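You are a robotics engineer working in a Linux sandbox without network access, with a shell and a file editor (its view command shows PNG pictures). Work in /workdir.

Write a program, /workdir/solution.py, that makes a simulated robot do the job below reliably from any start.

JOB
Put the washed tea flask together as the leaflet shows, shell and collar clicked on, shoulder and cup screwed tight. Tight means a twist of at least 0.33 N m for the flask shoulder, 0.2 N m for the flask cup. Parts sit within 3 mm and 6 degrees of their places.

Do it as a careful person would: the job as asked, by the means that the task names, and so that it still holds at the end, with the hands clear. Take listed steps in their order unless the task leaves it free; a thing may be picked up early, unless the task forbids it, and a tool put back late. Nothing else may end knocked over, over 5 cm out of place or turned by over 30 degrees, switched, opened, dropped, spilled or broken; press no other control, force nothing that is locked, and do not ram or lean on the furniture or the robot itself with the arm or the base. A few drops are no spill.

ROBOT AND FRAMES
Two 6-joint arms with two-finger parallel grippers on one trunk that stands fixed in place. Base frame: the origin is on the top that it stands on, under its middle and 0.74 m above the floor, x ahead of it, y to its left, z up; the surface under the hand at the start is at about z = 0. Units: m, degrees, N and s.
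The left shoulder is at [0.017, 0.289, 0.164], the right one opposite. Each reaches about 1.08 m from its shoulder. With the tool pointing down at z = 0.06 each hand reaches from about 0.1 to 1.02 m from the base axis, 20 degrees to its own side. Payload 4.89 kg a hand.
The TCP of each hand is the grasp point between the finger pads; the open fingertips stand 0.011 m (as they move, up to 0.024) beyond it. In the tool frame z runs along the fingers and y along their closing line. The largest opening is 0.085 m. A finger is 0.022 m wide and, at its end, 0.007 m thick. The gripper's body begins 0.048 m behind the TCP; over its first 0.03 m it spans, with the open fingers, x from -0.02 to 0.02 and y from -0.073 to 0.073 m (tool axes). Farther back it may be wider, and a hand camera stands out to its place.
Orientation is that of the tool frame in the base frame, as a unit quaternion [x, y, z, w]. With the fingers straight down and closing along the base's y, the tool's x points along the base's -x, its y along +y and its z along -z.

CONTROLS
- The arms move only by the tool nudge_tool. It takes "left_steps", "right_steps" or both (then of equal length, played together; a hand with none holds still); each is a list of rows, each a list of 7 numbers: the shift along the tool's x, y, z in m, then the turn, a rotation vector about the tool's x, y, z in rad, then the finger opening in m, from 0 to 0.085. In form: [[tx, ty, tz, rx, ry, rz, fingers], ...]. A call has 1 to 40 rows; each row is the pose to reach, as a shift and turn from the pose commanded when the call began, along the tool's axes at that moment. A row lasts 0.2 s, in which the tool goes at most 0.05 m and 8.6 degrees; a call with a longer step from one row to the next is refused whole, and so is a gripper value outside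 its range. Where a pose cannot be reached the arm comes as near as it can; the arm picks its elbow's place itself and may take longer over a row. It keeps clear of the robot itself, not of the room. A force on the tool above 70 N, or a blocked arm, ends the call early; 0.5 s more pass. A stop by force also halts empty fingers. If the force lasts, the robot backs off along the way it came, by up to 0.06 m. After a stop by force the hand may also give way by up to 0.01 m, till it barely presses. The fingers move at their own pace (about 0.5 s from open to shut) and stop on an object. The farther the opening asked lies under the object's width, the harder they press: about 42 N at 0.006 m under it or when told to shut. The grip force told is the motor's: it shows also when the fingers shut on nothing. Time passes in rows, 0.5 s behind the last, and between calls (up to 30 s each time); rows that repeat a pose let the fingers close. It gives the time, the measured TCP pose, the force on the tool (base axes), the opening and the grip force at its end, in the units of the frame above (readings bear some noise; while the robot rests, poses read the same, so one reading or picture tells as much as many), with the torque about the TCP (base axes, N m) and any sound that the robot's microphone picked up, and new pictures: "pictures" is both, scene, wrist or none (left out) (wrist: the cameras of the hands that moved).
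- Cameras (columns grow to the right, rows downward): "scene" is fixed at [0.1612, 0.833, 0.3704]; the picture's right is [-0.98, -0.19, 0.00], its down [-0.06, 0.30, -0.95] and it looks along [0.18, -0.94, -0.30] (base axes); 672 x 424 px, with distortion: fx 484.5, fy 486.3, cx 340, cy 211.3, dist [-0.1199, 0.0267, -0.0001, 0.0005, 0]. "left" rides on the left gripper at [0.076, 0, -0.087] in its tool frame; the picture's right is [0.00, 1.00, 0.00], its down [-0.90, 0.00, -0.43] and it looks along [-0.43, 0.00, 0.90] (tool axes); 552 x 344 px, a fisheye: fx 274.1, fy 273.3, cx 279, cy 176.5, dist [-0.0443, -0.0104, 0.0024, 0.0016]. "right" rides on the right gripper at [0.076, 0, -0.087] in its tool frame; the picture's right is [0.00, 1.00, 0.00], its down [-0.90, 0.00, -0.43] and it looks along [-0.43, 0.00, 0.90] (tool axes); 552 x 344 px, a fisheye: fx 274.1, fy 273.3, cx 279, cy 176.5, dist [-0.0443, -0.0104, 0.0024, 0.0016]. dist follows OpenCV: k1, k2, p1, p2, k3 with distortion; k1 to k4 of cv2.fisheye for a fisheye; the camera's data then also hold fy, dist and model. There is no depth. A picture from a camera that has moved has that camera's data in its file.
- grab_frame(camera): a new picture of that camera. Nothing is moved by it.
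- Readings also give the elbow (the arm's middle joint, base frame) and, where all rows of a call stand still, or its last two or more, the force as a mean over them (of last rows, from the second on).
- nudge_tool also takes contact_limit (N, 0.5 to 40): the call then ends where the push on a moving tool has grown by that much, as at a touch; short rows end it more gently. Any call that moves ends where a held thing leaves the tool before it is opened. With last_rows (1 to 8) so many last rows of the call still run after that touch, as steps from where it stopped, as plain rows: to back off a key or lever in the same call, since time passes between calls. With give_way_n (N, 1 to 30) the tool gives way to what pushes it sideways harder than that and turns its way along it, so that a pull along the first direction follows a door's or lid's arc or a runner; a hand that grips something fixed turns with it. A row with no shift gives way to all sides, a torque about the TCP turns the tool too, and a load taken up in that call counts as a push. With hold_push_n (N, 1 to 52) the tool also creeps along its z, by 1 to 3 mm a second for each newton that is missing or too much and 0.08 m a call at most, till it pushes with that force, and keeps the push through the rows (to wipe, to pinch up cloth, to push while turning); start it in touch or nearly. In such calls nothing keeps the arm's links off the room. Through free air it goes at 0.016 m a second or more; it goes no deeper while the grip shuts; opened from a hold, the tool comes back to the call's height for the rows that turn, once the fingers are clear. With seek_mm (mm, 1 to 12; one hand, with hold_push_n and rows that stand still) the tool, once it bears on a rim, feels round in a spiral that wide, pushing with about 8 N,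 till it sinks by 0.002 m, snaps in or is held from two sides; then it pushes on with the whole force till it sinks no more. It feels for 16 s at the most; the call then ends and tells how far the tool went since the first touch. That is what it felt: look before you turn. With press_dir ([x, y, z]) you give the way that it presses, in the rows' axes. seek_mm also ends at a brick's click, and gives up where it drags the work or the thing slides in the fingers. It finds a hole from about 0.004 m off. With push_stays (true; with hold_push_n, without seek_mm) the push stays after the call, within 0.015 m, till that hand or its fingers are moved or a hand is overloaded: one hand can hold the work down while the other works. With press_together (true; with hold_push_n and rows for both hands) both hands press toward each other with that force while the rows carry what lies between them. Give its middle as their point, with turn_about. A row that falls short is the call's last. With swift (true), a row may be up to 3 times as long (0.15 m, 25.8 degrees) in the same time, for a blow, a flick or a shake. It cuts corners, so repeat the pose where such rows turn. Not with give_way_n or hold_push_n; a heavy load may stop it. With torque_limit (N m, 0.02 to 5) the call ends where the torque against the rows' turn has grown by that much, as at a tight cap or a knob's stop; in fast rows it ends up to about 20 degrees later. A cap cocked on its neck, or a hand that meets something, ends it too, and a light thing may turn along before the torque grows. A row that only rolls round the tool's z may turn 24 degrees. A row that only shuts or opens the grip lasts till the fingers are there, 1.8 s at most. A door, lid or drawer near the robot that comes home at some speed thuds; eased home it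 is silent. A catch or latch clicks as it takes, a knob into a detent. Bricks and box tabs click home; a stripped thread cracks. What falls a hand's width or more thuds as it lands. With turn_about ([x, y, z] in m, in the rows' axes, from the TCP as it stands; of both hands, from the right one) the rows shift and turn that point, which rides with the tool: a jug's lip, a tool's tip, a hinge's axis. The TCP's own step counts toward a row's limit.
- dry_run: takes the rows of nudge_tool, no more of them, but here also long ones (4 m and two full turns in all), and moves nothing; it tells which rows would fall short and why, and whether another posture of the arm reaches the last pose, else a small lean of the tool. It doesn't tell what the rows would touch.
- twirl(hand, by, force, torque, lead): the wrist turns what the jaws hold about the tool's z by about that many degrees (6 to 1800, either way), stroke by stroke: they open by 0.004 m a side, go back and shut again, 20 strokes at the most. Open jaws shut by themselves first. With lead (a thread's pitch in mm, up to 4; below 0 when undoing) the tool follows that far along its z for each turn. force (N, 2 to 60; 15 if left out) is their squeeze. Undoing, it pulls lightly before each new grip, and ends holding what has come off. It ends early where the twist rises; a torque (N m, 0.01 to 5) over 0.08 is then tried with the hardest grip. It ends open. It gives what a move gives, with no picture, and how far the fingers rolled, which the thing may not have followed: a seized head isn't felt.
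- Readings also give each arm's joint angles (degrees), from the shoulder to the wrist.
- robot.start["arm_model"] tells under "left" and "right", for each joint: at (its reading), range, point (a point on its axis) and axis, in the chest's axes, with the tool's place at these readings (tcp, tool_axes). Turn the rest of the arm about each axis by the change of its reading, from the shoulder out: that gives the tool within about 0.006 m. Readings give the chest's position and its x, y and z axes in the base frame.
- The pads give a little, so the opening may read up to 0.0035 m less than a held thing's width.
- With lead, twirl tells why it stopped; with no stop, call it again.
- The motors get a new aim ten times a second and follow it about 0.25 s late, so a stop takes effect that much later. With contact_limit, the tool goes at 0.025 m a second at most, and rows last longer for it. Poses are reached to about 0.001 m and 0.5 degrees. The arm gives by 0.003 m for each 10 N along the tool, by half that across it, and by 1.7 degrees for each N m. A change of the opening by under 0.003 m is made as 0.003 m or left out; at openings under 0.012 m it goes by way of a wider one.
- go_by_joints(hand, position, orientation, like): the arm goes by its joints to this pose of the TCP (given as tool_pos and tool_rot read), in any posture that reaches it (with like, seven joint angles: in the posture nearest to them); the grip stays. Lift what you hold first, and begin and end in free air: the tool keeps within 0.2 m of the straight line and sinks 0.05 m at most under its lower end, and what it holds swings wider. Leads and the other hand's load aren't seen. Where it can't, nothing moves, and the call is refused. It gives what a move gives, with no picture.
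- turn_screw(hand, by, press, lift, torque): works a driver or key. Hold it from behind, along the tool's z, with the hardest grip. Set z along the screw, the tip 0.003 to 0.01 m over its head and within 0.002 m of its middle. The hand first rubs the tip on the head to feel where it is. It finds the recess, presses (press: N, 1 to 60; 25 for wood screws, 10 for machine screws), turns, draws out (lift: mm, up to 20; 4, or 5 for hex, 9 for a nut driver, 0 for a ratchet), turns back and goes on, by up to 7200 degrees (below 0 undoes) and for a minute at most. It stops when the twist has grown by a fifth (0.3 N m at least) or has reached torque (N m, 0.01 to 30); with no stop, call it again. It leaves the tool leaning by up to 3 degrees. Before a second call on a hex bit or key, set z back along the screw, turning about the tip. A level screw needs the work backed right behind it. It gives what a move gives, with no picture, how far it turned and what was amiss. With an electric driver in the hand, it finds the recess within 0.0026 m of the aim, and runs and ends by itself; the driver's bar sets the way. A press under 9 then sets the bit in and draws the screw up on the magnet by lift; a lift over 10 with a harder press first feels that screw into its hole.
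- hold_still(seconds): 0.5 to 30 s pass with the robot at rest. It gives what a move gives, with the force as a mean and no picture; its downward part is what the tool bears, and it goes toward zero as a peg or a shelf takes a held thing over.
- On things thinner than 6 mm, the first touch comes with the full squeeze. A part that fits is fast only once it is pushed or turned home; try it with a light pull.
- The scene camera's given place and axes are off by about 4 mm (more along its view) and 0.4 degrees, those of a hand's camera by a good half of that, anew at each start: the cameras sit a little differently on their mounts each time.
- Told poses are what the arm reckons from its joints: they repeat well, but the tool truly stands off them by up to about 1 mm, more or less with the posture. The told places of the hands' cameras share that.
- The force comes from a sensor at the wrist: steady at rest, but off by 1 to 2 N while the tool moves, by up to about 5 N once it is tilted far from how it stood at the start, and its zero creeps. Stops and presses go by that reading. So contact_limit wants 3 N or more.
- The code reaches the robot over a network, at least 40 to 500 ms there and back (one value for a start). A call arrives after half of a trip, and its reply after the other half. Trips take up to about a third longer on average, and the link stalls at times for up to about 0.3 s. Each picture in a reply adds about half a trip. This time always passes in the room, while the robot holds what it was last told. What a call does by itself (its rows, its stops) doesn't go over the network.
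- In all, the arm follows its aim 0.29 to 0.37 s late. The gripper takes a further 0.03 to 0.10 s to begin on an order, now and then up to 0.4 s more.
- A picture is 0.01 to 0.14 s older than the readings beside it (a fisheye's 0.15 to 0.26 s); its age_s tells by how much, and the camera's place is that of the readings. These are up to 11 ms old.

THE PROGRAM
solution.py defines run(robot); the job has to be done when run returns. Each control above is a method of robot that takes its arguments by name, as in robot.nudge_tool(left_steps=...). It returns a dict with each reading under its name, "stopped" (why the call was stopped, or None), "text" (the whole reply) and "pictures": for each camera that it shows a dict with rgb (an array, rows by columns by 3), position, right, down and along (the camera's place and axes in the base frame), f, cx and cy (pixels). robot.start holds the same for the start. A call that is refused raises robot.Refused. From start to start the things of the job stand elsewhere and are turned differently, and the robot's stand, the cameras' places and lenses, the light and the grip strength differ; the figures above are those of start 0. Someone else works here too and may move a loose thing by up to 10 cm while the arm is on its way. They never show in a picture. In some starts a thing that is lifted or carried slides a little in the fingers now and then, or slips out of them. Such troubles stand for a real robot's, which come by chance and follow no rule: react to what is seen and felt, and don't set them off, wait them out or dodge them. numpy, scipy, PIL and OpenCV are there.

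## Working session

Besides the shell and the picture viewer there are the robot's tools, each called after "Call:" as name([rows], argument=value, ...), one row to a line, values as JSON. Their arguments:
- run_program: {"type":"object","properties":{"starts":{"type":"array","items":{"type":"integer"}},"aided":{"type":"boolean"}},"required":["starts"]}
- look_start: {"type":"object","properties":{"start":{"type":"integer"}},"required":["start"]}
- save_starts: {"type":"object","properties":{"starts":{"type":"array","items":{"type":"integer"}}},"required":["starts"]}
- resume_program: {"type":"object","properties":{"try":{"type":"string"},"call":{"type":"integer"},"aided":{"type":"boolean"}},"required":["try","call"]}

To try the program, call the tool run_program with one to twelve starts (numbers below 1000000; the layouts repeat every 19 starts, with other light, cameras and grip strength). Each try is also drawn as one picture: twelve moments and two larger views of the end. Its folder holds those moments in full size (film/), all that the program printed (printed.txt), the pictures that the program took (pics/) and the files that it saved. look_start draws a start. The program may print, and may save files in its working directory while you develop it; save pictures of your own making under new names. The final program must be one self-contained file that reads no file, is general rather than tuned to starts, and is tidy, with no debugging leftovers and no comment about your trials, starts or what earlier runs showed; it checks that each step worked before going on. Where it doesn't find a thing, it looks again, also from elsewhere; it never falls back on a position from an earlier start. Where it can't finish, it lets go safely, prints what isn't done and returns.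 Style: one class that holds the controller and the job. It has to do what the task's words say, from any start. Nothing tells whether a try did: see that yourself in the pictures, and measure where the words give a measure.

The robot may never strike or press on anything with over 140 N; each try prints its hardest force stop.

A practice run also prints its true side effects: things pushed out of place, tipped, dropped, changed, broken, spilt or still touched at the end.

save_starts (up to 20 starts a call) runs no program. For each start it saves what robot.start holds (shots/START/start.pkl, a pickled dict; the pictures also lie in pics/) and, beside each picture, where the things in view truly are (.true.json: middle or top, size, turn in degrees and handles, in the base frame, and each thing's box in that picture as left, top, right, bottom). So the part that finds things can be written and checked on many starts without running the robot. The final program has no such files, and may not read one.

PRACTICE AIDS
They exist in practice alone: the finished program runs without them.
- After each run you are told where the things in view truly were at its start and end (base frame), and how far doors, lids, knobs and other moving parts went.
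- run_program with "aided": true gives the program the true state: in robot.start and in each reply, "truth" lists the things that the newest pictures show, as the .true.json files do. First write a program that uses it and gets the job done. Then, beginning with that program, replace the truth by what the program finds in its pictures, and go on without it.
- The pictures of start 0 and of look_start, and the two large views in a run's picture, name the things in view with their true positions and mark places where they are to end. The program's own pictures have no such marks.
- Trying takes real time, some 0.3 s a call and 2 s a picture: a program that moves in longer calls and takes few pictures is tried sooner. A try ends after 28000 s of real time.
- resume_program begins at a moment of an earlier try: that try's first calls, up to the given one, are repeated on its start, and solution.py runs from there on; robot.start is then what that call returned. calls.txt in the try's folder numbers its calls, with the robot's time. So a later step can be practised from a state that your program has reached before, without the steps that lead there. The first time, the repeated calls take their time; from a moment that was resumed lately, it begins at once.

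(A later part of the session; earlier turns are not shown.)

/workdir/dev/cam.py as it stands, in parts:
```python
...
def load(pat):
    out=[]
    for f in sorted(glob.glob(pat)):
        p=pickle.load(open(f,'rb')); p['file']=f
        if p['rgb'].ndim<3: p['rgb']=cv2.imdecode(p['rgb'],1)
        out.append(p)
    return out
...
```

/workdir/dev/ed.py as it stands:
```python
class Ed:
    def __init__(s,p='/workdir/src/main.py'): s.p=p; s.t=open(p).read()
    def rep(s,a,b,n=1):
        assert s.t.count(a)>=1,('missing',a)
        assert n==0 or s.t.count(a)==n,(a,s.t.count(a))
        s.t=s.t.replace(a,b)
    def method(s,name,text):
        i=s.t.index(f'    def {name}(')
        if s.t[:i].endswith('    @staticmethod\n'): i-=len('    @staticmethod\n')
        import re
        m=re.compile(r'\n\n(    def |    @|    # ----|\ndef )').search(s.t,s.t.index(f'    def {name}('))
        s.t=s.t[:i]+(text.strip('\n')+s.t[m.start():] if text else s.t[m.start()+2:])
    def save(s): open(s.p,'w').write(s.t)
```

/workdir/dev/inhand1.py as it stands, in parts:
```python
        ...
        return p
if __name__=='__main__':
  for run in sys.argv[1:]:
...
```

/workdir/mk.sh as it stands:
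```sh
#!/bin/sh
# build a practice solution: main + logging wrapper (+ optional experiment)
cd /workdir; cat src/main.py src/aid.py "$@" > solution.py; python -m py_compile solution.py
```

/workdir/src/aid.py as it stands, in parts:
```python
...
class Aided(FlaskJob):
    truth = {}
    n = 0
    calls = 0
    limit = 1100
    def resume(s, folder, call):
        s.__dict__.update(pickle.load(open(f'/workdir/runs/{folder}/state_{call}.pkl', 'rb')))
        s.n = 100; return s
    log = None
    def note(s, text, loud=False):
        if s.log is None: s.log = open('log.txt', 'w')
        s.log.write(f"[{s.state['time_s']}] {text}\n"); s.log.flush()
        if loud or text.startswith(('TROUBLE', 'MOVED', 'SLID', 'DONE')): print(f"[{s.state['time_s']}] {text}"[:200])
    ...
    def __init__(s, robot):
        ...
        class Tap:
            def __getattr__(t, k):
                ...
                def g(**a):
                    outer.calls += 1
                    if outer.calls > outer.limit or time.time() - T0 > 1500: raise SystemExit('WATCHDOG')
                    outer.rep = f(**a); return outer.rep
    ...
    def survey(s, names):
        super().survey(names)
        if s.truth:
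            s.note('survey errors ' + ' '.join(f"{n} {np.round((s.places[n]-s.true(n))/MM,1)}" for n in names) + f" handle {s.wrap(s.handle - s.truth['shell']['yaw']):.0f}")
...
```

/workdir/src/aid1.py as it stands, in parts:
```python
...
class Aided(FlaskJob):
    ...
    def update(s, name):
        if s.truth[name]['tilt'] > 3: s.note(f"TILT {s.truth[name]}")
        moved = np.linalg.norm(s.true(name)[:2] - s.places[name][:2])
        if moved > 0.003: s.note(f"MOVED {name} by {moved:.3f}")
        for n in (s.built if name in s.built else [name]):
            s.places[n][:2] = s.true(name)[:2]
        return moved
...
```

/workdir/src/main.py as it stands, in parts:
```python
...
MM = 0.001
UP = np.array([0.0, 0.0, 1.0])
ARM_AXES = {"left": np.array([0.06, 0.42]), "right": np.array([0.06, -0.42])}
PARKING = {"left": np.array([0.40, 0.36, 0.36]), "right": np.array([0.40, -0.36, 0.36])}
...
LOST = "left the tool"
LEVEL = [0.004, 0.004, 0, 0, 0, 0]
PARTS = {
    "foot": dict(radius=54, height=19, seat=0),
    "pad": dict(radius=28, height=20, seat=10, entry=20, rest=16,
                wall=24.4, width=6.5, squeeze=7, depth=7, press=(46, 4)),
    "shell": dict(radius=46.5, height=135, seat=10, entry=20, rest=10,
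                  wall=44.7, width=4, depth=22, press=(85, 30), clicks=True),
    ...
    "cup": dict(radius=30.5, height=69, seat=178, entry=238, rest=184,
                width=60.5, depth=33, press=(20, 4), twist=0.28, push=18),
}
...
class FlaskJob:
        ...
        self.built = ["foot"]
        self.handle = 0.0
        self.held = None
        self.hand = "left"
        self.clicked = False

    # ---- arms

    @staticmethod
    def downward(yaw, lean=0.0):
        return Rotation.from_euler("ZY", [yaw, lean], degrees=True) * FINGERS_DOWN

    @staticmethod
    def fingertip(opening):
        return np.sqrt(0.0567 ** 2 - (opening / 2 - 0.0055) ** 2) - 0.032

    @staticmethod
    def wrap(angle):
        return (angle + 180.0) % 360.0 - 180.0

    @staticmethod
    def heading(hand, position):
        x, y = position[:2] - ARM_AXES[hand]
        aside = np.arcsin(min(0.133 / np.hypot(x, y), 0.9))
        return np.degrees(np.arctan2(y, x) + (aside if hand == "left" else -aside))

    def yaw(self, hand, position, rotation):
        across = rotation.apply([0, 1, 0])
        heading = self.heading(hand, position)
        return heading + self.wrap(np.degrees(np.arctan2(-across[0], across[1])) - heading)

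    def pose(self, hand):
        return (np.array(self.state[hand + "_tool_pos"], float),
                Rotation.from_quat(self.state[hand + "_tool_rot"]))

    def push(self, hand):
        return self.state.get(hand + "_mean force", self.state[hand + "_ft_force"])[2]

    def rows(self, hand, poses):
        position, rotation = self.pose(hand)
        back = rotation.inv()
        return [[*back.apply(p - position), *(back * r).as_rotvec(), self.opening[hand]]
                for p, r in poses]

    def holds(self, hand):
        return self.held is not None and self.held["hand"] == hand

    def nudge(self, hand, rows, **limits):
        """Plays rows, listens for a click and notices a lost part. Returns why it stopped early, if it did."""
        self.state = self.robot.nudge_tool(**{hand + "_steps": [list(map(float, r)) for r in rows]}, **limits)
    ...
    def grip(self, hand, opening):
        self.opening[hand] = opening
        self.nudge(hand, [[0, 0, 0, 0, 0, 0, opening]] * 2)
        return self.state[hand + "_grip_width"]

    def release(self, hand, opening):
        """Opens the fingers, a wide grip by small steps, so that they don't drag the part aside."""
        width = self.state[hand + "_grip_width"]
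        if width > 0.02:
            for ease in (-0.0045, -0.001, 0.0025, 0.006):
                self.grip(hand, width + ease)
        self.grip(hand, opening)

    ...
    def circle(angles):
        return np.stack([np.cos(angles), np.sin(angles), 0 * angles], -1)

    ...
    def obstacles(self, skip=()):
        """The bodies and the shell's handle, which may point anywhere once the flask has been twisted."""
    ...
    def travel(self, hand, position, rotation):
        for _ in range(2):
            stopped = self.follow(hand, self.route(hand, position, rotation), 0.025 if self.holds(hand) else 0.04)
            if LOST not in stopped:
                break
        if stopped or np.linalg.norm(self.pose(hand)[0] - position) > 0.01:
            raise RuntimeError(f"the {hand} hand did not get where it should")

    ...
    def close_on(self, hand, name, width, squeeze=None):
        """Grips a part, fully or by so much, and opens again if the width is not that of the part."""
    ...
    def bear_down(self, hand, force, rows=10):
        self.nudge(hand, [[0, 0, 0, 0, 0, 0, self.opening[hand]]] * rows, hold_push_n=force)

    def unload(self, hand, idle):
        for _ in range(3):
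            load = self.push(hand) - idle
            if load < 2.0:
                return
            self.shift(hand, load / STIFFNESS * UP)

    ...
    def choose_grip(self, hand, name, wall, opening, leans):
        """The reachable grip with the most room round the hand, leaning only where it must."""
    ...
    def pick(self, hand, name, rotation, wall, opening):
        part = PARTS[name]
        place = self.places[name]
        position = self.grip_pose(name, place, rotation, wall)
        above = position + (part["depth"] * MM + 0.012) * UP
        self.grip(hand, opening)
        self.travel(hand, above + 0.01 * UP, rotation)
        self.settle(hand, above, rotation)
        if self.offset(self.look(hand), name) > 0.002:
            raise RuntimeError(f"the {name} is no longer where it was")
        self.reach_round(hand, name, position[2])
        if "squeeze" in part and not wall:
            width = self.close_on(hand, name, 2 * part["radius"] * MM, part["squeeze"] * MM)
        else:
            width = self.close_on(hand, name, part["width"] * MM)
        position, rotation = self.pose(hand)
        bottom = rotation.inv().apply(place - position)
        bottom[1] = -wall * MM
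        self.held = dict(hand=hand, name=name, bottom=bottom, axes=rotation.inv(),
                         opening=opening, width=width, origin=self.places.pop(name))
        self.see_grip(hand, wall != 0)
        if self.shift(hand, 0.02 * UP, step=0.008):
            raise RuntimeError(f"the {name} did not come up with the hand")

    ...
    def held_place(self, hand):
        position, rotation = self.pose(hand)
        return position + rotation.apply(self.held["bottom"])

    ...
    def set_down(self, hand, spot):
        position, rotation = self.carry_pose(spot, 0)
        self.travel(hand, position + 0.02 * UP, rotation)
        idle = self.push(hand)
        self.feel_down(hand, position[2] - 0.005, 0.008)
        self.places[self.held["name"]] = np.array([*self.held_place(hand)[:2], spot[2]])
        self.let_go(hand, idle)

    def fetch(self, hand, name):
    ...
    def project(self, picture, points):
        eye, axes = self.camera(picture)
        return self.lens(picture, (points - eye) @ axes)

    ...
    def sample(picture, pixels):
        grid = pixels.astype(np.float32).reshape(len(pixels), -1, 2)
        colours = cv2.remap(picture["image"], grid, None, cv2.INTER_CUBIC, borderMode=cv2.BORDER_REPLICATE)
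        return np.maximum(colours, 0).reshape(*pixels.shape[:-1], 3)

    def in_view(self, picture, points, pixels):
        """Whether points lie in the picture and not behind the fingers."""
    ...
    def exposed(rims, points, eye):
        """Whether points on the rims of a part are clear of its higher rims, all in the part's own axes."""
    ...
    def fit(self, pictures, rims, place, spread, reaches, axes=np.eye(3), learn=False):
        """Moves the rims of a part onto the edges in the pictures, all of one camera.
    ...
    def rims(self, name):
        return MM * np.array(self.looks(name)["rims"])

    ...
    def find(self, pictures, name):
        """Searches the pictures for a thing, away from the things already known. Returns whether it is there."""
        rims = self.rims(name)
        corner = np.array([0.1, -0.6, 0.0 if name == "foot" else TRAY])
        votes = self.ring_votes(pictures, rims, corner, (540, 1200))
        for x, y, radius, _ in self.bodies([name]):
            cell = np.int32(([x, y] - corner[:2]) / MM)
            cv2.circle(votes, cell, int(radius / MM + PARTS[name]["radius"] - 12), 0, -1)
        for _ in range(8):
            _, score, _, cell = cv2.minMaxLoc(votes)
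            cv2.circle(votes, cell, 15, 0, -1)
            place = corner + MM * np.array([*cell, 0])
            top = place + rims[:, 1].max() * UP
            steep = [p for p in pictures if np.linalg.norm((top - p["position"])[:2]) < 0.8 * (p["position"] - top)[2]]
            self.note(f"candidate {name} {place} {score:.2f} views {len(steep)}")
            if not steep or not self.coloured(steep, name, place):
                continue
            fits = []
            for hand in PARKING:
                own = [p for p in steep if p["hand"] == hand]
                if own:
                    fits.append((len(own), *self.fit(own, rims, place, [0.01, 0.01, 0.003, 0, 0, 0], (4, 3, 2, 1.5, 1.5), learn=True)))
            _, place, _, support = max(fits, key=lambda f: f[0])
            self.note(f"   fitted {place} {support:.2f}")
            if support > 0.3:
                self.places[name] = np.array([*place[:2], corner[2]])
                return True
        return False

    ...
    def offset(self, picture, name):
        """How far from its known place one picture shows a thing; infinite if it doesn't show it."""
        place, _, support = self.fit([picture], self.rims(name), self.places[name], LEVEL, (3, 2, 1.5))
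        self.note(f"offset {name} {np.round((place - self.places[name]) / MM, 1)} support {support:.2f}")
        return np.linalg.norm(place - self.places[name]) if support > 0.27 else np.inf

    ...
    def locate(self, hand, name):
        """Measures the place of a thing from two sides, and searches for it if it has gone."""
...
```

```bash
cd /workdir && cat dev/inhand1.py | head -12; ls -d runs/*/ | while read d; do n=$(ls $d | grep -c 'shot_0.*_survey_'); [ $n -ge 12 ] && echo -n "$d($n) "; done; echo; cat > dev/bench.py <<'E'
import sys, os, glob, pickle, importlib.util, time
import numpy as np, cv2
from scipy.spatial.transform import Rotation
cv2.setNumThreads(1)
np.set_printoptions(linewidth=200, suppress=True, precision=1)
def module(path='/workdir/src/main.py'):
    sp = importlib.util.spec_from_file_location('m', path); m = importlib.util.module_from_spec(sp); sp.loader.exec_module(m); return m
class R: start = {}
def job(m, loud=False):
    class J(m.FlaskJob):
        def note(s, t, *a):
            s.notes.append(t)
            if loud: print('   ', t)
    j = J(R); j.notes = []; return j
def picture(m, f, err=None):
    d = pickle.load(open(f, 'rb')); d['rgb'] = cv2.imdecode(d['rgb'], 1); d['file'] = f
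    axes = Rotation.from_matrix(np.stack([d['right'], d['down'], d['along']], 1)).as_matrix()
    p, r = np.array(d['pos']), Rotation.from_quat(d['rot'])
    pos = p + r.apply(m.CAMERA)
    if err is not None:
        e = err[d['cam']]; pos = pos + axes @ e[:3]; axes = axes @ Rotation.from_rotvec(e[3:]).as_matrix()
    d.update(hand=d['cam'], tool=(p, r), opening=d['w'], position=pos, axes=axes, image=cv2.GaussianBlur(d['rgb'].astype(np.float32), (0, 0), 0.6), load=d.get('load'))
    return d
def truths(pics):
    T = {}
    for p in pics:
        for t in p['truth']:
            n = t['name'].split()[-1]
            if 'foot_top_z' not in t: continue
            c = np.array([*t['centre'][:2], t['foot_top_z'][0]])
            if n == 'shell': c[:2] -= 0.021 * np.array([np.cos(np.radians(t['yaw'])), np.sin(np.radians(t['yaw']))])
            T[n] = c
    return T
def surveys():
    seen = {}
    for d in sorted(glob.glob('/workdir/runs/*/')):
        fs = sorted(glob.glob(d + 'shot_0*_survey_.pkl'))[:12]
        if len(fs) == 12 and '012' in fs[-1].split('/')[-1]: seen[d.split('start')[1][:-1]] = fs
    return seen
E
cat > dev/bench1.py <<'E'
import sys; sys.path.insert(0,'dev')
from bench import *
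from multiprocessing import Pool
m = module(sys.argv[1]); scale = float(sys.argv[2])
def one(a):
    k, fs = a
    rng = np.random.default_rng(int(k))
    err = {h: scale * rng.normal(size=6) * ([0.0015]*3 + [0.0035]*3) for h in ('left', 'right')}
    pics = [picture(m, f, err) for f in fs]; T = truths(pics); j = job(m); out = f'{k:>4}'; bad = 0
    for n in m.LOOKS:
        ok = j.find(pics, n)
        e = np.linalg.norm((j.places[n] - T[n])[:2]) * 1e3 if ok else 99
        out += f" {n[:4]} {e:4.1f}/{j.notes[-1].split()[-1]}"; bad += e > 3
    return bad, out
if __name__ == '__main__':
    t = time.time()
    with Pool(2) as P: res = P.map(one, list(surveys().items()))
    for b, o in res:
        if b or len(sys.argv) > 3: print(o)
    print('bad starts', sum(b > 0 for b, _ in res), 'of', len(res), 'time', round(time.time() - t))
E
OMP_NUM_THREADS=1 timeout 550 python dev/bench1.py src/main.py 0 all
```

```text
import sys,glob; sys.path.insert(0,'dev'); sys.path.insert(0,'src')
from eyes import loadpics,truth,np,pickle
from main import *
class J(FlaskJob):
    def __init__(s):
        class R: start={}
        super().__init__(R)
    def note(s,t): pass
    def take(s,p):
        p.update(hand=p['cam'],opening=p['w']); p.setdefault('load',None); p['position']=p['tool'][0]+p['tool'][1].apply(CAMERA)
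        s.mounts[p['cam']]=p['mount']; s.doubts[p['cam']]=p['doubt']; s.built=p['built']; s.places=dict(p['places'])
        return p
runs/025_start112/(12) runs/025_start113/(12) runs/026_start112/(12) runs/026_start113/(12) runs/027_start114/(24) runs/027_start115/(24) runs/027_start116/(24) runs/027_start117/(12) runs/027_start118/(24) runs/027_start119/(24) runs/028_start120/(12) runs/028_start121/(12) runs/028_start122/(12) runs/028_start123/(12) runs/028_start124/(12) runs/028_start125/(12) runs/033_start118/(24) runs/033_start121/(12) runs/033_start123/(12) runs/033_start124/(12) runs/035_start115/(36) runs/035_start121/(36) runs/035_start124/(36) runs/040_start126/(83) runs/040_start127/(83) runs/040_start128/(12) runs/040_start129/(12) runs/040_start130/(36) runs/040_start136/(49) 
 112 shou  0.6/0.81 pad  0.3/0.87 shel  1.1/0.62 seal  0.4/0.97 foot  1.0/0.85 cup  0.3/0.55 cork  0.3/0.92 coll  0.1/0.56 line  0.7/0.51 stra  0.4/0.43
 113 shou  0.5/0.82 pad  0.6/0.93 shel  0.3/0.71 seal  0.6/0.98 foot  0.4/0.78 cup  0.8/0.52 cork  0.1/0.92 coll  0.5/0.54 line  0.8/0.51 stra  0.8/0.63
 114 shou  0.4/0.71 pad  0.9/0.90 shel  0.8/0.70 seal  0.7/0.97 foot  0.3/0.80 cup  0.4/0.57 cork  0.7/0.93 coll  0.5/0.49 line  0.9/0.69 stra  0.6/0.60
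 115 shou  0.7/0.86 pad  0.5/0.82 shel  0.4/0.75 seal  0.6/0.95 foot  1.4/0.80 cup  0.5/0.61 cork  0.3/0.93 coll  0.6/0.50 line  0.7/0.67 stra  0.7/0.41
 116 shou  1.0/0.69 pad  1.3/0.86 shel  0.3/0.57 seal  1.4/0.80 foot  1.2/0.82 cup  0.7/0.48 cork  1.1/0.92 coll  1.5/0.49 line  1.0/0.48 stra  4.4/0.36
 117 shou  0.9/0.78 pad  1.3/0.89 shel  1.4/0.64 seal  1.0/0.82 foot  1.0/0.82 cup  0.6/0.51 cork  1.0/0.88 coll  1.1/0.46 line  0.9/0.58 stra  1.0/0.78
 118 shou  0.6/0.82 pad  0.5/0.94 shel  1.1/0.69 seal  0.1/0.98 foot  1.2/0.84 cup  0.7/0.54 cork  0.2/0.93 coll  0.2/0.61 line  1.3/0.57 stra  0.2/0.85
 119 shou  0.3/0.86 pad  0.4/0.90 shel  0.1/0.76 seal  1.0/0.98 foot  0.6/0.82 cup  0.2/0.58 cork  0.6/0.92 coll  0.4/0.56 line  0.2/0.45 stra  1.1/0.76
 120 shou  0.7/0.68 pad  0.5/0.94 shel  0.7/0.58 seal  1.0/0.97 foot  0.8/0.82 cup  0.5/0.54 cork  1.0/0.93 coll  0.6/0.53 line  0.3/0.57 stra  1.0/0.67
 121 shou  1.5/0.87 pad  0.7/0.92 shel  1.8/0.65 seal  1.0/0.98 foot  1.2/0.82 cup  1.1/0.55 cork  0.9/0.95 coll  1.3/0.58 line  1.1/0.55 stra  1.0/0.82
 122 shou  0.9/0.83 pad  0.4/0.90 shel  1.1/0.61 seal  0.4/0.98 foot  0.7/0.82 cup  0.6/0.58 cork  0.3/0.92 coll  0.4/0.58 line  0.2/0.57 stra  0.2/0.62
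 123 shou  1.5/0.82 pad  0.1/0.91 shel  1.0/0.73 seal  0.6/0.97 foot  0.5/0.76 cup  1.5/0.55 cork  0.6/0.92 coll  1.9/0.53 line  1.5/0.66 stra  0.2/0.70
 124 shou  0.5/0.76 pad  0.3/0.92 shel  0.7/0.71 seal  0.1/0.98 foot  0.6/0.78 cup  1.0/0.57 cork  0.5/0.91 coll  1.5/0.45 line  0.2/0.58 stra  0.1/0.64
 125 shou  0.2/0.61 pad  0.7/0.86 shel  0.3/0.45 seal  0.8/0.97 foot  0.8/0.76 cup  0.5/0.54 cork  0.4/0.94 coll  0.4/0.43 line  1.2/0.48 stra  0.2/0.81
 126 shou  7.5/0.66 pad  0.8/0.87 shel  6.3/0.51 seal  0.7/0.95 foot  6.8/0.71 cup  6.0/0.43 cork  0.5/0.91 coll  4.8/0.42 line 99.0/0.19 stra  0.9/0.41
 127 shou  0.3/0.73 pad  0.5/0.87 shel  0.3/0.55 seal  0.5/0.97 foot  0.3/0.78 cup  0.2/0.54 cork  0.4/0.94 coll  0.4/0.49 line  0.2/0.63 stra  0.5/0.80
 128 shou  1.2/0.83 pad  0.4/0.93 shel  0.9/0.71 seal  0.6/0.97 foot  0.3/0.83 cup  1.2/0.59 cork  1.1/0.87 coll  0.5/0.59 line  0.7/0.53 stra  0.8/0.63
 129 shou  0.4/0.83 pad  0.4/0.79 shel  0.6/0.72 seal  1.0/0.76 foot  1.2/0.77 cup  0.6/0.54 cork  0.7/0.86 coll  0.6/0.54 line  0.2/0.50 stra  2.0/0.37
 130 shou  0.8/0.80 pad  1.0/0.94 shel  0.6/0.66 seal  0.9/0.97 foot  1.3/0.83 cup  0.2/0.53 cork  1.6/0.91 coll  1.0/0.49 line  2.0/0.56 stra  0.8/0.84
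 136 shou  0.5/0.78 pad  1.6/0.87 shel  0.9/0.64 seal  0.8/0.78 foot  0.4/0.77 cup  0.3/0.53 cork  1.0/0.86 coll  0.7/0.45 line  1.4/0.50 stra  0.7/0.45
bad starts 2 of 20 time 231
```

```bash
cd /workdir && python - <<'E'
import sys; sys.path.insert(0,'dev')
from ed import Ed
e=Ed()
e.rep("width=60.5, depth=33,","width=60.5, depth=47,")
e.method('edges','''    @staticmethod
    def common_shift(strengths, normals, slack):
        """How far along each normal the edges lie under the one shift, of some pixels at most, that meets most."""
        grid = np.arange(-slack, slack + 0.1, 0.5)
        shifts = np.stack(np.meshgrid(grid, grid), -1).reshape(-1, 2)
        lengths = np.linalg.norm(shifts, axis=1)
        along = normals @ shifts[lengths <= slack].T
        met = np.take_along_axis(strengths, np.int32(4 * along + strengths.shape[1] / 2), 1).sum(0)
        return along[:, np.argmax(met * (1 - 0.02 * lengths[lengths <= slack]))]

    def edges(self, picture, rims, place, axes, reach):
        """Finds, sector by sector, the edge in the picture within some pixels of each rim."""
        angles = (np.arange(24)[:, None] + np.linspace(-0.4, 0.4, 5)) * np.pi / 12
        own = np.abs(rims[:, 0, None, None, None]) * self.circle(angles) + rims[:, 1, None, None, None] * UP
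        points = own @ axes.T + place
        pixels = self.project(picture, points)
        tangents = self.project(picture, points + 1e-4 * self.circle(angles + np.pi / 2) @ axes.T) - pixels
        normals = tangents[..., ::-1] * [1, -1] / np.linalg.norm(tangents, axis=-1, keepdims=True)
        steps = np.arange(-reach - 1, reach + 1.01, 0.25)
        profiles = self.sample(picture, pixels[..., None, :] + steps[:, None] * normals[..., None, :]).mean(2)
        eye = (picture["position"] - place) @ axes
        seen = self.in_view(picture, points, pixels).all(2) & self.exposed(rims, own[:, :, 2], eye)
        points, normals, profiles, steps = points[seen][:, 2], normals[seen][:, 2], profiles[seen], steps[3:-3]
        slopes = np.linalg.norm(profiles[:, 4:] - profiles[:, :-4], axis=-1)
        slopes /= np.sqrt(profiles.mean((1, 2)) + 20)[:, None]
        before, at, after = slopes[:, :-2], slopes[:, 1:-1], slopes[:, 2:]
        window = min(reach, 2)
        expected = self.common_shift(at / (at + 1.5), normals, reach - window)
        merit = at * (at >= before) * (at >= after) * np.exp(-((steps - expected[:, None]) / window) ** 2)
        best = merit.argmax(1)[:, None]
        before, at, after, merit = (np.take_along_axis(v, best, 1)[:, 0] for v in (before, at, after, merit))
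        offsets = steps[best[:, 0]] + 0.125 * (before - after) / np.minimum(before - 2 * at + after, -1e-6)
        return points, normals, offsets, (merit > 0) * at ** 2 / (at ** 2 + 0.36)
''')
e.rep("[0.01, 0.01, 0.003, 0, 0, 0], (4, 3, 2, 1.5, 1.5), learn=True","[0.01, 0.01, 0.003, 0, 0, 0], (11, 4, 2, 1.5, 1.5), learn=True")
e.save()
E
OMP_NUM_THREADS=1 timeout 570 python dev/bench1.py src/main.py 0 all
```

```text
 112 shou  0.6/0.81 pad  0.3/0.87 shel  1.1/0.62 seal  0.4/0.97 foot  1.0/0.85 cup  0.3/0.55 cork  0.3/0.92 coll  0.1/0.56 line  0.7/0.51 stra  0.4/0.40
 113 shou  0.5/0.82 pad  0.6/0.93 shel  0.3/0.72 seal  0.6/0.98 foot  0.4/0.79 cup  0.8/0.53 cork  0.1/0.92 coll  0.5/0.54 line  0.8/0.51 stra  0.7/0.64
 114 shou  0.4/0.72 pad  0.9/0.89 shel  0.8/0.71 seal  0.7/0.97 foot  0.3/0.79 cup  0.3/0.58 cork  0.7/0.93 coll  0.5/0.49 line  0.9/0.68 stra  0.6/0.58
 115 shou  0.7/0.86 pad  0.5/0.82 shel  0.4/0.74 seal  0.6/0.95 foot  1.4/0.81 cup  0.5/0.59 cork  0.3/0.93 coll  0.6/0.50 line  0.7/0.67 stra  0.7/0.40
 116 shou  1.0/0.69 pad  1.3/0.86 shel  0.4/0.57 seal  1.3/0.80 foot  1.2/0.81 cup  0.6/0.49 cork  1.1/0.92 coll  1.4/0.49 line  1.0/0.49 stra  0.7/0.52
 117 shou  0.9/0.78 pad  1.3/0.89 shel  1.4/0.64 seal  1.0/0.82 foot  1.0/0.82 cup  0.7/0.52 cork  1.0/0.88 coll  1.1/0.45 line  0.9/0.57 stra  1.0/0.78
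 118 shou  0.6/0.83 pad  0.5/0.94 shel  1.1/0.68 seal  0.1/0.98 foot  1.2/0.84 cup  0.7/0.53 cork  0.2/0.93 coll  0.2/0.61 line  1.3/0.58 stra  0.2/0.85
 119 shou  0.3/0.86 pad  0.4/0.90 shel  0.1/0.76 seal  1.0/0.98 foot  0.6/0.82 cup  0.2/0.57 cork  0.6/0.92 coll  0.4/0.56 line  0.2/0.47 stra  1.1/0.75
 120 shou  0.7/0.68 pad  0.5/0.94 shel  0.7/0.58 seal  1.0/0.97 foot  0.9/0.82 cup  0.4/0.53 cork  1.0/0.93 coll  0.6/0.53 line  0.3/0.56 stra  1.0/0.67
 121 shou  1.5/0.87 pad  0.7/0.92 shel  1.8/0.65 seal  1.0/0.98 foot  1.2/0.82 cup  1.0/0.55 cork  0.9/0.95 coll  1.2/0.58 line  1.1/0.55 stra  1.0/0.81
 122 shou  0.9/0.83 pad  0.4/0.89 shel  1.1/0.63 seal  0.4/0.98 foot  0.7/0.82 cup  0.7/0.58 cork  0.3/0.92 coll  0.4/0.57 line  0.2/0.56 stra  0.2/0.62
 123 shou  1.5/0.82 pad  0.1/0.91 shel  1.0/0.73 seal  0.6/0.97 foot  0.5/0.77 cup  1.5/0.55 cork  0.6/0.92 coll  1.9/0.53 line  1.5/0.66 stra  0.2/0.70
 124 shou  0.5/0.77 pad  0.3/0.92 shel  0.7/0.73 seal  0.1/0.98 foot  0.6/0.78 cup  1.0/0.56 cork  0.5/0.91 coll  1.5/0.44 line  0.3/0.59 stra  0.1/0.64
 125 shou  0.2/0.60 pad  0.7/0.86 shel  0.3/0.45 seal  0.8/0.97 foot  0.8/0.76 cup  0.5/0.54 cork  0.3/0.94 coll  0.5/0.43 line  1.2/0.47 stra  0.2/0.82
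 126 shou  1.5/0.84 pad  0.8/0.86 shel  0.8/0.68 seal  0.7/0.95 foot  1.1/0.82 cup  0.6/0.55 cork  0.5/0.90 coll  0.2/0.60 line  1.2/0.55 stra  0.5/0.37
 127 shou  0.3/0.73 pad  0.5/0.87 shel  0.3/0.55 seal  0.5/0.97 foot  0.3/0.78 cup  0.3/0.52 cork  0.4/0.94 coll  0.4/0.49 line  0.2/0.64 stra  0.5/0.80
 128 shou  1.2/0.83 pad  0.4/0.92 shel  0.9/0.72 seal  0.6/0.97 foot  0.3/0.84 cup  1.2/0.59 cork  1.1/0.87 coll  0.6/0.58 line  0.6/0.53 stra  0.8/0.61
 129 shou  0.4/0.83 pad  0.4/0.77 shel  0.6/0.73 seal  1.0/0.76 foot  1.2/0.77 cup  0.6/0.55 cork  0.8/0.87 coll  0.7/0.54 line  0.2/0.50 stra  1.4/0.37
 130 shou  0.8/0.80 pad  1.0/0.94 shel  0.6/0.67 seal  0.9/0.97 foot  1.3/0.82 cup  0.3/0.53 cork  1.6/0.91 coll  0.9/0.49 line  2.0/0.56 stra  0.8/0.84
 136 shou  0.5/0.79 pad  1.6/0.87 shel  0.9/0.65 seal  0.8/0.78 foot  0.5/0.77 cup  0.4/0.52 cork  1.0/0.86 coll  0.6/0.45 line  1.4/0.50 stra  0.9/0.44
bad starts 0 of 20 time 255
```

```bash
cd /workdir && python - <<'E'
import sys; sys.path.insert(0,'dev')
from ed import Ed
e=Ed()
e.rep('''            slack = 1 + 2 * int(np.sqrt(np.trace(self.doubts[picture["hand"]][:2, :2])) / 0.0012)
''','''            slack = 1 + 2 * self.unsure(picture["hand"])
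''')
e.rep('''    @staticmethod
    def lens(''','''    def unsure(self, hand):
        """How little is known of a camera's mount: 2 at first, 0 once it has seen a few things."""
        return int(np.sqrt(np.trace(self.doubts[hand][:2, :2])) / 0.0012)

    @staticmethod
    def lens(''')
e.rep('''                    fits.append((len(own), *self.fit(own, rims, place, [0.01, 0.01, 0.003, 0, 0, 0], (11, 4, 2, 1.5, 1.5), learn=True)))
''','''                    reaches = (4 + 4 * self.unsure(hand), 3, 2, 1.5, 1.5)
                    fits.append((len(own), *self.fit(own, rims, place, ANYWHERE_NEAR, reaches, learn=True)))
''')
e.rep('''LEVEL = [0.004, 0.004, 0, 0, 0, 0]
''','''LEVEL = [0.004, 0.004, 0, 0, 0, 0]
ANYWHERE_NEAR = [0.01, 0.01, 0.003, 0, 0, 0]
''')
e.save()
E
OMP_NUM_THREADS=1 timeout 570 python dev/bench1.py src/main.py 1.5
```

```text
 125 shou  0.2/0.59 pad 12.2/0.69 shel  0.3/0.45 seal 11.8/0.75 foot  0.8/0.75 cup  0.3/0.53 cork 12.2/0.70 coll  0.6/0.43 line  1.1/0.42 stra 12.5/0.59
bad starts 1 of 20 time 242
```

```bash
cd /workdir && grep -A16 '===== shell' runs/040_start127/log.txt | tail -8| cut -c1-220; grep -B6 -A2 'TROUBLE the shell slipped' runs/040_start127/log.txt | cut -c1-220; grep -B5 -A1 'TROUBLE' runs/040_start130/log.txt | cut -c1-220; grep -B5 -A2 'slipped' runs/027_start118/log.txt runs/028_start123/log.txt | cut -c1-250
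```

```text
[181.3] located shell support [0.65, 0.28] by [ 0.1  0.1 -0. ]
[181.3] offset shell [-0.  -0.1 -0. ] support 0.47
[181.3] offset shell [-0.  0.  0.] support 0.83
[181.3] locate error right shell [-0.1  0.1 -0. ] mount [ 1.7  1.6 -0.9 -3.6 -0.6  0.9]
[190.7] shot 25 pick_shell
[190.7] offset shell [-0.6 -0.3  0. ] support 0.45
[196.3] shot 26 see_grip_shell
[196.3] in hand flat shell [1.2 0.5 0. ] support 0.33
[190.7] shot 25 pick_shell
[190.7] offset shell [-0.6 -0.3  0. ] support 0.45
[196.3] shot 26 see_grip_shell
[196.3] in hand flat shell [1.2 0.5 0. ] support 0.33
[196.3] held shell true-believed [-0.3 -1.  -0. ] tilt 0 w 0.0039 gf 35.6
[200.2]    right ['heard: thud'] stopped in row 10 (right hand): the held thing left the tool; the comm at [0.4213, -0.1761, 0.3518] w 0.0 gf 30.8
[200.2] TROUBLE the shell slipped out of the fingers
[201.3] shot 27 start_afresh_
[201.3] TRUTH shell [0.556, -0.278, 0.043] tilt 96
[811.0] shot 81 pick_strainer
[811.0] offset strainer [ 0.2 -0.3  0. ] support 0.78
[816.7] shot 82 see_grip_strainer
[816.7] held strainer true-believed [ 0.1 -0.9 -0. ] tilt 0 w 0.0313 gf 38.8
[818.2]    left [] stopped in row 4 (left hand): the held thing left the tool; the comman at [0.3119, 0.2552, 0.0998] w 0.0 gf 28.9
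[818.2] TROUBLE the strainer slipped out of the fingers
[819.2] shot 83 start_afresh_
```

```bash
cd /workdir && grep -B7 -A1 'TROUBLE' runs/040_start136/log.txt | grep -v shot | head -16 | cut -c1-200; python - <<'E'
import sys; sys.path.insert(0,'dev')
from ed import Ed
e=Ed()
e.rep("wall=24.4, width=6.5, squeeze=7, depth=7","wall=24.4, width=6.5, depth=7")
e.rep("wall=17.2, width=9.5, squeeze=7, depth=5","wall=17.2, width=9.5, depth=5")
e.method('close_on','''    def close_on(self, hand, name):
        """Grips a part, and opens again if the width is not that of the part."""
        opening = self.opening[hand]
        width = self.grip(hand, 0.0)
        if abs(width - PARTS[name]["width"] * MM) > 0.0025:
            self.grip(hand, opening)
            raise RuntimeError(f"the fingers closed to {width:.3f} m, which is not the {name}")
        return width
''')
e.method('release','')
e.rep('self.release(hand, held["opening"])','self.grip(hand, self.room_for(held["name"]))')
e.rep('self.release(hand, opening)','self.grip(hand, opening)')
e.rep('self.close_on(hand, name, part["width"] * MM)\n            twist','self.close_on(hand, name)\n            twist')
e.method('grip_pose','''    @staticmethod
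    def room_for(name):
        """The opening at which the fingers go round a part, or round its wall."""
        return 0.02 if "wall" in PARTS[name] else min(PARTS[name]["width"] * MM + 0.02, 0.085)

    def grip_pose(self, name, place, rotation, wall=0.0):
        part = PARTS[name]
        tips = place + (part["height"] - part["depth"]) * MM * UP
        return tips + rotation.apply([0, wall * MM, -self.fingertip(part["width"] * MM)])
''')
e.rep('''part["rest"] * MM * UP, start, 0)''','''part["rest"] * MM * UP, start)''')
e.rep('''    def choose_grip(self, hand, name, wall, opening, leans):
        """The reachable grip with the most room round the hand, leaning only where it must."""
        place = self.places[name]
''','''    def choose_grip(self, hand, name):
        """The reachable grip with the most room round the hand, leaning only where it must."""
        place, wall, opening = self.places[name], PARTS[name].get("wall", 0), self.room_for(name)
''')
e.rep("for lean in leans:","for lean in (0, 10, 20, 30):")
e.rep('''                    return rotation, side * wall
        return None
''','''                    return rotation, side * wall
        raise RuntimeError(f"the {name} is out of reach")
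''')
e.rep('''    def pick(self, hand, name, rotation, wall, opening):
        part = PARTS[name]
        place = self.places[name]
        position = self.grip_pose(name, place, rotation, wall)
        above = position + (part["depth"] * MM + 0.012) * UP
        self.grip(hand, opening)
''','''    def pick(self, hand, name):
        place = self.places[name]
        rotation, wall = self.choose_grip(hand, name)
        position = self.grip_pose(name, place, rotation, wall)
        above = position + (PARTS[name]["depth"] * MM + 0.012) * UP
        self.grip(hand, self.room_for(name))
''')
e.rep('''        if "squeeze" in part and not wall:
            width = self.close_on(hand, name, 2 * part["radius"] * MM, part["squeeze"] * MM)
        else:
            width = self.close_on(hand, name, part["width"] * MM)
''','''        width = self.close_on(hand, name)
''')
e.rep('''axes=rotation.inv(),
                         opening=opening, width=width, origin''','''axes=rotation.inv(), width=width,
                         origin''')
e.method('fetch','''    def fetch(self, hand, name):
        """Picks a part up. The seal goes on only from upright fingers, so it may need a better spot first."""
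        self.locate(hand, name)
        self.pick(hand, name)
        if name == "seal" and self.held["axes"].apply(UP)[2] > -0.995:
            self.set_down(hand, self.free_spot(hand, self.held["origin"]))
            self.locate(hand, name)
            self.pick(hand, name)
''')
e.method('bring_out','''    def free_spot(self, hand, near):
        """A spot with room round it, near a place and far enough from the arm's own base for upright fingers."""
        spots = near + np.array([[x, y, 0] for x in np.arange(0, 0.16, 0.01) for y in np.arange(-0.12, 0.13, 0.01)])
        things = self.obstacles()
        room = (np.linalg.norm(spots[:, None, :2] - things[:, :2], axis=2) - things[:, 2]).min(1)
        merit = np.minimum(room, 0.07) - 0.2 * np.linalg.norm(spots - near, axis=1)
        merit[np.linalg.norm(spots[:, :2] - ARM_AXES[hand], axis=1) < 0.29] = -1
        return spots[np.argmax(merit)]
''')
e.rep('''        self.locate(self.hand, name)
        self.fetch(self.hand, name)
''','''        self.fetch(self.hand, name)
''')
e.rep('''            self.nudge(hand, [[0, 0, 0, 0, 0, angle * share, 0.0] for share in (0.5, 1, 1)], hold_push_n=part["push"])
''','''            rows = [[0, 0, 0, 0, 0, angle * share, 0.0] for share in (0.5, 1, 1)]
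            if LOST in self.nudge(hand, rows, hold_push_n=part["push"]):
                return 0.0
''')
e.save()
E
grep -n 'opening' src/main.py | sed -n 1,60p | cut -c1-150; grep -h 'held .* true' runs/0{2[78],33,40}*/log.txt | awk '{n=$3; w=$(NF-2); if(!(n in lo)||w<lo[n])lo[n]=w; if(w>hi[n])hi[n]=w} END{for(n in lo) print n, lo[n], hi[n]}'
```

```text
[353.0] located seal support [0.94, 0.4] by [ 0.1  0.  -0. ]
[353.0] offset seal [-0.  0. -0.] support 0.91
[353.0] offset seal [ 0.  -0.1  0. ] support 0.91
[353.0] locate error left seal [-0.6  0.4 -0. ] mount [ 0.1  1.7 -4.4 -1.   3.2 -1.3]
[363.8] offset seal [ 0.  -0.2  0. ] support 0.89
[374.2] TROUBLE the fingers closed to 0.038 m, which is not the seal
--
[476.5] offset seal [ 0.  0. -0.] support 0.91
[476.5] offset seal [-0.1 -0.1  0. ] support 0.91
[476.5] locate error left seal [-0.5  0.3 -0. ] mount [ 0.   1.7 -4.3 -0.9  3.3 -1.3]
[486.6] offset seal [ 0.2 -0.1  0. ] support 0.89
[492.2] held seal true-believed [0.4 2.  0.1] tilt 0 w 0.0376 gf 1.1
[493.9] TROUBLE the seal slipped out of the fingers
--
[594.1] located seal support [0.93, 0.45] by [ 0.3 -0.2 -0. ]
[594.1] offset seal [ 0.1  0.  -0. ] support 0.89
71:        self.opening = {hand: 0.085 for hand in PARKING}
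88:    def fingertip(opening):
89:        return np.sqrt(0.0567 ** 2 - (opening / 2 - 0.0055) ** 2) - 0.032
116:        return [[*back.apply(p - position), *(back * r).as_rotvec(), self.opening[hand]]
155:    def grip(self, hand, opening):
156:        self.opening[hand] = opening
157:        self.nudge(hand, [[0, 0, 0, 0, 0, 0, opening]] * 2)
160:    def outline(self, hand, rotation, opening=None):
162:        opening = self.opening[hand] if opening is None else opening
163:        half, tip = opening / 2, self.fingertip(opening)
269:        opening = self.opening[hand]
272:            self.grip(hand, opening)
277:        self.nudge(hand, [[0, 0, 0, 0, 0, 0, self.opening[hand]]] * rows, hold_push_n=force)
290:        """The opening at which the fingers go round a part, or round its wall."""
300:        place, wall, opening = self.places[name], PARTS[name].get("wall", 0), self.room_for(name)
308:                    aside, heights = self.gaps(position, self.outline(hand, rotation, opening), [name])
440:        opening, force = part["press"][0] * MM, part["press"][1]
442:        top = self.places["foot"] + ((part["seat"] + part["height"]) * MM + self.fingertip(opening)) * UP
444:        self.grip(hand, opening)
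505:        opening = part["width"] * MM + 0.014
509:        self.grip(hand, opening)
517:            self.grip(hand, opening)
633:            outside = np.abs(rays[..., 1] * along) - picture["opening"] / 2
635:            back = self.fingertip(picture["opening"]) + 0.003 - depth
803:        picture.update(hand=hand, tool=(position, rotation), opening=self.state[hand + "_grip_width"],
strainer 0.0303 0.032
pad 0.0059 0.0513
liner 0.0307 0.0321
cork 0.0319 0.0328
shell 0.0035 0.0042
cup 0.0598 0.0609
seal 0.0088 0.0392
shoulder 0.0536 0.0541
collar 0.0505 0.0521
```

```bash
cd /workdir && python - <<'E'
import sys; sys.path.insert(0,'dev')
from ed import Ed
e=Ed()
e.rep("wall=17.2, width=9.5,","wall=17.2, width=9,")
e.method('turn_stroke','''    def turn(self, hand, name, angles, **limits):
        """Rolls the shut hand through some angles. Returns whether the twist stopped it."""
        stopped = self.nudge(hand, [[0, 0, 0, 0, 0, np.radians(angle), 0.0] for angle in angles], **limits)
        if self.state[hand + "_grip_width"] < PARTS[name]["width"] * MM - 0.0025:
            raise RuntimeError(f"the {name} slipped in the fingers as it was turned")
        return "torque" in stopped

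    def turn_stroke(self, hand, name, heading, zero):
        """Turns the gripped part as far as the wrist goes or till it is tight. Returns the twist."""
        part = PARTS[name]
        self.bear_down(hand, 8, 4)
        room = self.yaw(hand, *self.pose(hand)) - heading + MAX_SWING
        stopped = self.turn(hand, name, [*np.linspace(0, room, 40)[1:], room], hold_push_n=8, torque_limit=0.13)
        twist = self.state[hand + "_torque"][2] - zero
        self.note(f"{name} ran: twist {twist:.2f} yaw {self.yaw(hand, *self.pose(hand)) - heading:.1f} z {1000 * self.pose(hand)[0][2]:.1f} {stopped}")
        if not stopped and twist < 0.12:
            return twist
        self.bear_down(hand, part["push"], 8)
        for _ in range(25):
            if twist >= part["twist"] or self.yaw(hand, *self.pose(hand)) < heading - MAX_SWING - 10:
                break
            angle = 7 if twist < 0.12 else 3
            self.turn(hand, name, (angle / 2, angle, angle), hold_push_n=part["push"])
            twist = self.state[hand + "_torque"][2] - zero
            self.note(f"{name} twist {twist:.2f} yaw {self.yaw(hand, *self.pose(hand)) - heading:.1f} at {np.round(1000 * self.pose(hand)[0], 1)} push {self.push(hand):.1f}")
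        return twist
''')
e.rep('''        opening = part["width"] * MM + 0.014
''','')
e.rep('''        self.grip(hand, opening)
        self.travel(hand, position + (part["depth"]''','''        self.grip(hand, part["width"] * MM + 0.014)
        self.travel(hand, position + (part["depth"]''')
e.rep('''            twist = self.turn_stroke(hand, name, heading, zero)
            self.unload(hand, idle)
            self.grip(hand, opening)
''','''            try:
                twist = self.turn_stroke(hand, name, heading, zero)
            finally:
                self.unload(hand, idle)
                self.grip(hand, self.state[hand + "_grip_width"] + 0.014)
''')
e.rep('''        self.mounts = {hand: np.zeros(6) for hand in PARKING}
        self.doubts = {hand: np.diag([0.0025, 0.0025, 0.003, 0.005, 0.005, 0.005]) ** 2 for hand in PARKING}
''','''        self.mounts = {hand: np.zeros(6) for hand in PARKING}
        self.doubts = {hand: MOUNT_DOUBT for hand in PARKING}
''')
e.rep('''MAX_SWING =''','''MOUNT_DOUBT = np.diag([0.0025, 0.0025, 0.003, 0.005, 0.005, 0.005]) ** 2
MAX_SWING =''')
e.rep('''        for _ in range(4):
            pictures = []
            for pose in self.views''','''        for attempt in range(4):
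            pictures = []
            for pose in self.views''')
e.rep('''                    return
            self.survey([name])
''','''                    return
            if attempt == 1:
                self.mounts[hand], self.doubts[hand] = np.zeros(6), MOUNT_DOUBT
            self.survey([name])
''')
e.rep('''LEVEL, (3, 2, 1.5, 1.5))
        return support, place''','''LEVEL, reaches)
        return support, place''')
e.rep('''        place, _, support = self.fit(pictures, rims, corner + MM * np.array([*cell, 0]), LEVEL, reaches)''',
'''        reaches = (4 + 6 * self.unsure(pictures[0]["hand"]), 2, 1.5, 1.5)
        place, _, support = self.fit(pictures, rims, corner + MM * np.array([*cell, 0]), LEVEL, reaches)''')
e.rep('''                self.places[name] = self.fit(pictures, self.rims(name), place, LEVEL, (2, 1.5, 1.5), learn=True)[0]
''','''                self.places[name] = self.fit(pictures, self.rims(name), place, LEVEL, self.reaches_for(hand), learn=True)[0]
''')
e.rep('''        reaches = (4 + 6 * self.unsure(pictures[0]["hand"]), 2, 1.5, 1.5)
''','''        reaches = self.reaches_for(pictures[0]["hand"])
''')
e.rep('''                    reaches = (4 + 4 * self.unsure(hand), 3, 2, 1.5, 1.5)
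                    fits.append((len(own), *self.fit(own, rims, place, ANYWHERE_NEAR, reaches, learn=True)))
''','''                    fits.append((len(own), *self.fit(own, rims, place, ANYWHERE_NEAR, self.reaches_for(hand), learn=True)))
''')
e.save()
E
python - <<'E'
import sys; sys.path.insert(0,'/workdir/dev')
from ed import Ed
import re
e=Ed()
# the reaches follow from how well the mount is known: no parameter needed
e.rep("def fit(self, pictures, rims, place, spread, reaches, axes=np.eye(3), learn=False):","def fit(self, pictures, rims, place, spread, learn=False):")
e.rep('''        The spread tells how far its place (3) and tilt (3) may be off. Returns the place, the axes
        and the share of the rims that the pictures bear out. The camera's mount is refined along.
''','''        The spread tells how far its place may be off along x, y and z. Returns the share of the rims
        that the pictures bear out and the place. The camera's mount is refined along with it.
''')
e.rep('''        change, centre, turned = np.zeros(12), place, axes
        for reach in reaches:''','''        change, centre = np.zeros(9), place
        for reach in (4 + 4 * self.unsure(hand), 3, 2, 1.5, 1.5):''')
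e.rep("self.edges(picture, rims, centre, turned, reach)","self.edges(picture, rims, centre, reach)")
e.rep(", slope @ view.T, np.cross(points - centre, slope @ view.T)])",", slope @ view.T])")
e.rep("step = np.zeros(12)","step = np.zeros(9)")
e.rep("centre, turned = place + change[6:9], Rotation.from_rotvec(change[9:]).as_matrix() @ axes","centre = place + change[6:]")
e.rep("return centre, turned, support","return support, centre")
e.rep("def edges(self, picture, rims, place, axes, reach):","def edges(self, picture, rims, place, reach):")
e.rep("points = own @ axes.T + place","points = own + place")
e.rep("self.circle(angles + np.pi / 2) @ axes.T)","self.circle(angles + np.pi / 2))")
e.rep('''        eye = (picture["position"] - place) @ axes
        seen = self.in_view(picture, points, pixels).all(2) & self.exposed(rims, own[:, :, 2], eye)''','''        seen = self.in_view(picture, points, pixels).all(2)
        seen &= self.exposed(rims, own[:, :, 2], picture["position"] - place)''')
e.rep('''LEVEL = [0.004, 0.004, 0, 0, 0, 0]
ANYWHERE_NEAR = [0.01, 0.01, 0.003, 0, 0, 0]
''','''LEVEL = (0.004, 0.004, 0.0)
''')
e.rep("ANYWHERE_NEAR, self.reaches_for(hand), learn=True","(0.01, 0.01, 0.003), learn=True")
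e.rep("_, place, _, support = max(fits","_, support, place = max(fits")
e.rep('''        reaches = self.reaches_for(pictures[0]["hand"])
        place, _, support = self.fit(pictures, rims, corner + MM * np.array([*cell, 0]), LEVEL, reaches)
        return support, place''','''        return self.fit(pictures, rims, corner + MM * np.array([*cell, 0]), LEVEL)''')
e.rep("place, _, support = self.fit([picture], self.rims(name), self.places[name], LEVEL, (3, 2, 1.5))","support, place = self.fit([picture], self.rims(name), self.places[name], LEVEL)")
e.rep("LEVEL, self.reaches_for(hand), learn=True)[0]","LEVEL, learn=True)[1]")
e.rep('''            place, _, support = self.fit([held["picture"]], self.rims(held["name"]), self.held_place(hand),
                                         [0.001, 0.001, 0, 0, 0, 0], (4, 3, 2))''','''            support, place = self.fit([held["picture"]], self.rims(held["name"]), self.held_place(hand), (MM, MM, 0))''')
e.save()
E
cd /workdir; sed -i 's/time.time() - T0 > 1500/time.time() - T0 > 5000/; s/limit = 1100/limit = 900/' src/aid.py; ./mk.sh; python -m pyflakes src/main.py 2>&1 | head; grep -n 'self.fit(' src/main.py | cut -c1-170
cat > dev/bench2.py <<'E'
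# replay single-picture checks and in-hand fits with the present code
import sys; sys.path.insert(0,'dev')
from bench import *
m = module(sys.argv[1])
def take(f):
    p = picture(m, f); j = job(m); j.mounts[p['hand']] = p['mount']; j.doubts[p['hand']] = p['doubt']; j.built = p['built']; j.places = dict(p['places']); return j, p
res = {}
for f in sorted(glob.glob('runs/0[234][7830]_*/shot_*_pick_*.pkl')):
    j, p = take(f); n = f.split('_')[-1][:-4]
    o = j.offset(p, n); sup = float(j.notes[-1].split()[-1])
    j.places[n] = j.places[n] + [0.006, 0.003, 0]; j.offset(p, n); 
    res.setdefault(n, []).append((min(o, 0.099) * 1e3, sup, min(j.offset(p, n), 0.099) * 1e3))
for n, v in res.items():
    v = np.array(v); print(n, len(v), 'offset', np.sort(v[:,0])[-4:], 'support', np.round(np.sort(v[:,1])[:4]*100), 'moved 6.7: least', np.sort(v[:,2])[:4])
E
timeout 500 python dev/bench2.py src/main_v2.py; timeout 500 python dev/bench2.py src/main.py
```

```text
python3.13: No module named pyflakes
852:                    fits.append((len(own), *self.fit(own, rims, place, (0.01, 0.01, 0.003), learn=True)))
909:        return self.fit(pictures, rims, corner + MM * np.array([*cell, 0]), LEVEL)
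913:        support, place = self.fit([picture], self.rims(name), self.places[name], LEVEL)
938:                self.places[name] = self.fit(pictures, self.rims(name), place, LEVEL, learn=True)[1]
952:            support, place = self.fit([held["picture"]], self.rims(held["name"]), self.held_place(hand), (MM, MM, 0))
pad 23 offset [ 0.8  0.9  0.9 99. ] support [ 9. 39. 81. 82.] moved 6.7: least [99. 99. 99. 99.]
shell 20 offset [ 1.5  1.6  1.7 99. ] support [10. 45. 46. 48.] moved 6.7: least [ 2.1 99.  99.  99. ]
liner 17 offset [0.5 0.6 0.7 1. ] support [34. 36. 38. 38.] moved 6.7: least [99. 99. 99. 99.]
seal 20 offset [0.5 0.8 0.8 1. ] support [75. 75. 81. 82.] moved 6.7: least [99. 99. 99. 99.]
shoulder 15 offset [0.6 0.8 1.6 1.7] support [50. 54. 57. 59.] moved 6.7: least [99. 99. 99. 99.]
collar 15 offset [1.1 1.1 1.2 1.8] support [44. 59. 62. 62.] moved 6.7: least [99. 99. 99. 99.]
strainer 16 offset [0.6 0.8 2.1 2.1] support [34. 38. 68. 68.] moved 6.7: least [ 1.4 99.  99.  99. ]
cork 13 offset [0.5 0.5 0.7 0.8] support [63. 64. 71. 79.] moved 6.7: least [99. 99. 99. 99.]
cup 13 offset [0.6 0.6 1.1 1.5] support [36. 40. 43. 46.] moved 6.7: least [99. 99. 99. 99.]
pad 23 offset [ 0.7  0.9  0.9 99. ] support [ 9. 34. 80. 82.] moved 6.7: least [99. 99. 99. 99.]
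shell 20 offset [ 1.5  1.5  1.7 99. ] support [10. 42. 45. 48.] moved 6.7: least [99. 99. 99. 99.]
liner 17 offset [0.5 0.7 0.7 1. ] support [34. 37. 38. 38.] moved 6.7: least [99. 99. 99. 99.]
seal 20 offset [0.5 0.8 0.8 1. ] support [75. 75. 80. 82.] moved 6.7: least [99. 99. 99. 99.]
shoulder 15 offset [0.6 0.8 1.6 1.7] support [53. 53. 56. 59.] moved 6.7: least [99. 99. 99. 99.]
collar 15 offset [1.1 1.1 1.2 1.8] support [43. 59. 62. 62.] moved 6.7: least [99. 99. 99. 99.]
strainer 16 offset [0.6 0.8 2.1 2.1] support [36. 40. 70. 71.] moved 6.7: least [3.7 3.8 3.9 4.4]
cork 13 offset [0.5 0.5 0.7 0.8] support [63. 64. 70. 79.] moved 6.7: least [6.5 6.5 6.7 6.7]
cup 13 offset [0.6 0.7 1.1 1.5] support [36. 39. 43. 46.] moved 6.7: least [99. 99. 99. 99.]
```

```bash
cd /workdir && sed -i 's/if self.offset(self.look(hand), name) > 0.002:/if self.offset(self.look(hand), name) > 0.003:/' src/main.py && ./mk.sh && cp src/main.py src/main_v3.py
```

```text
(no output)
```

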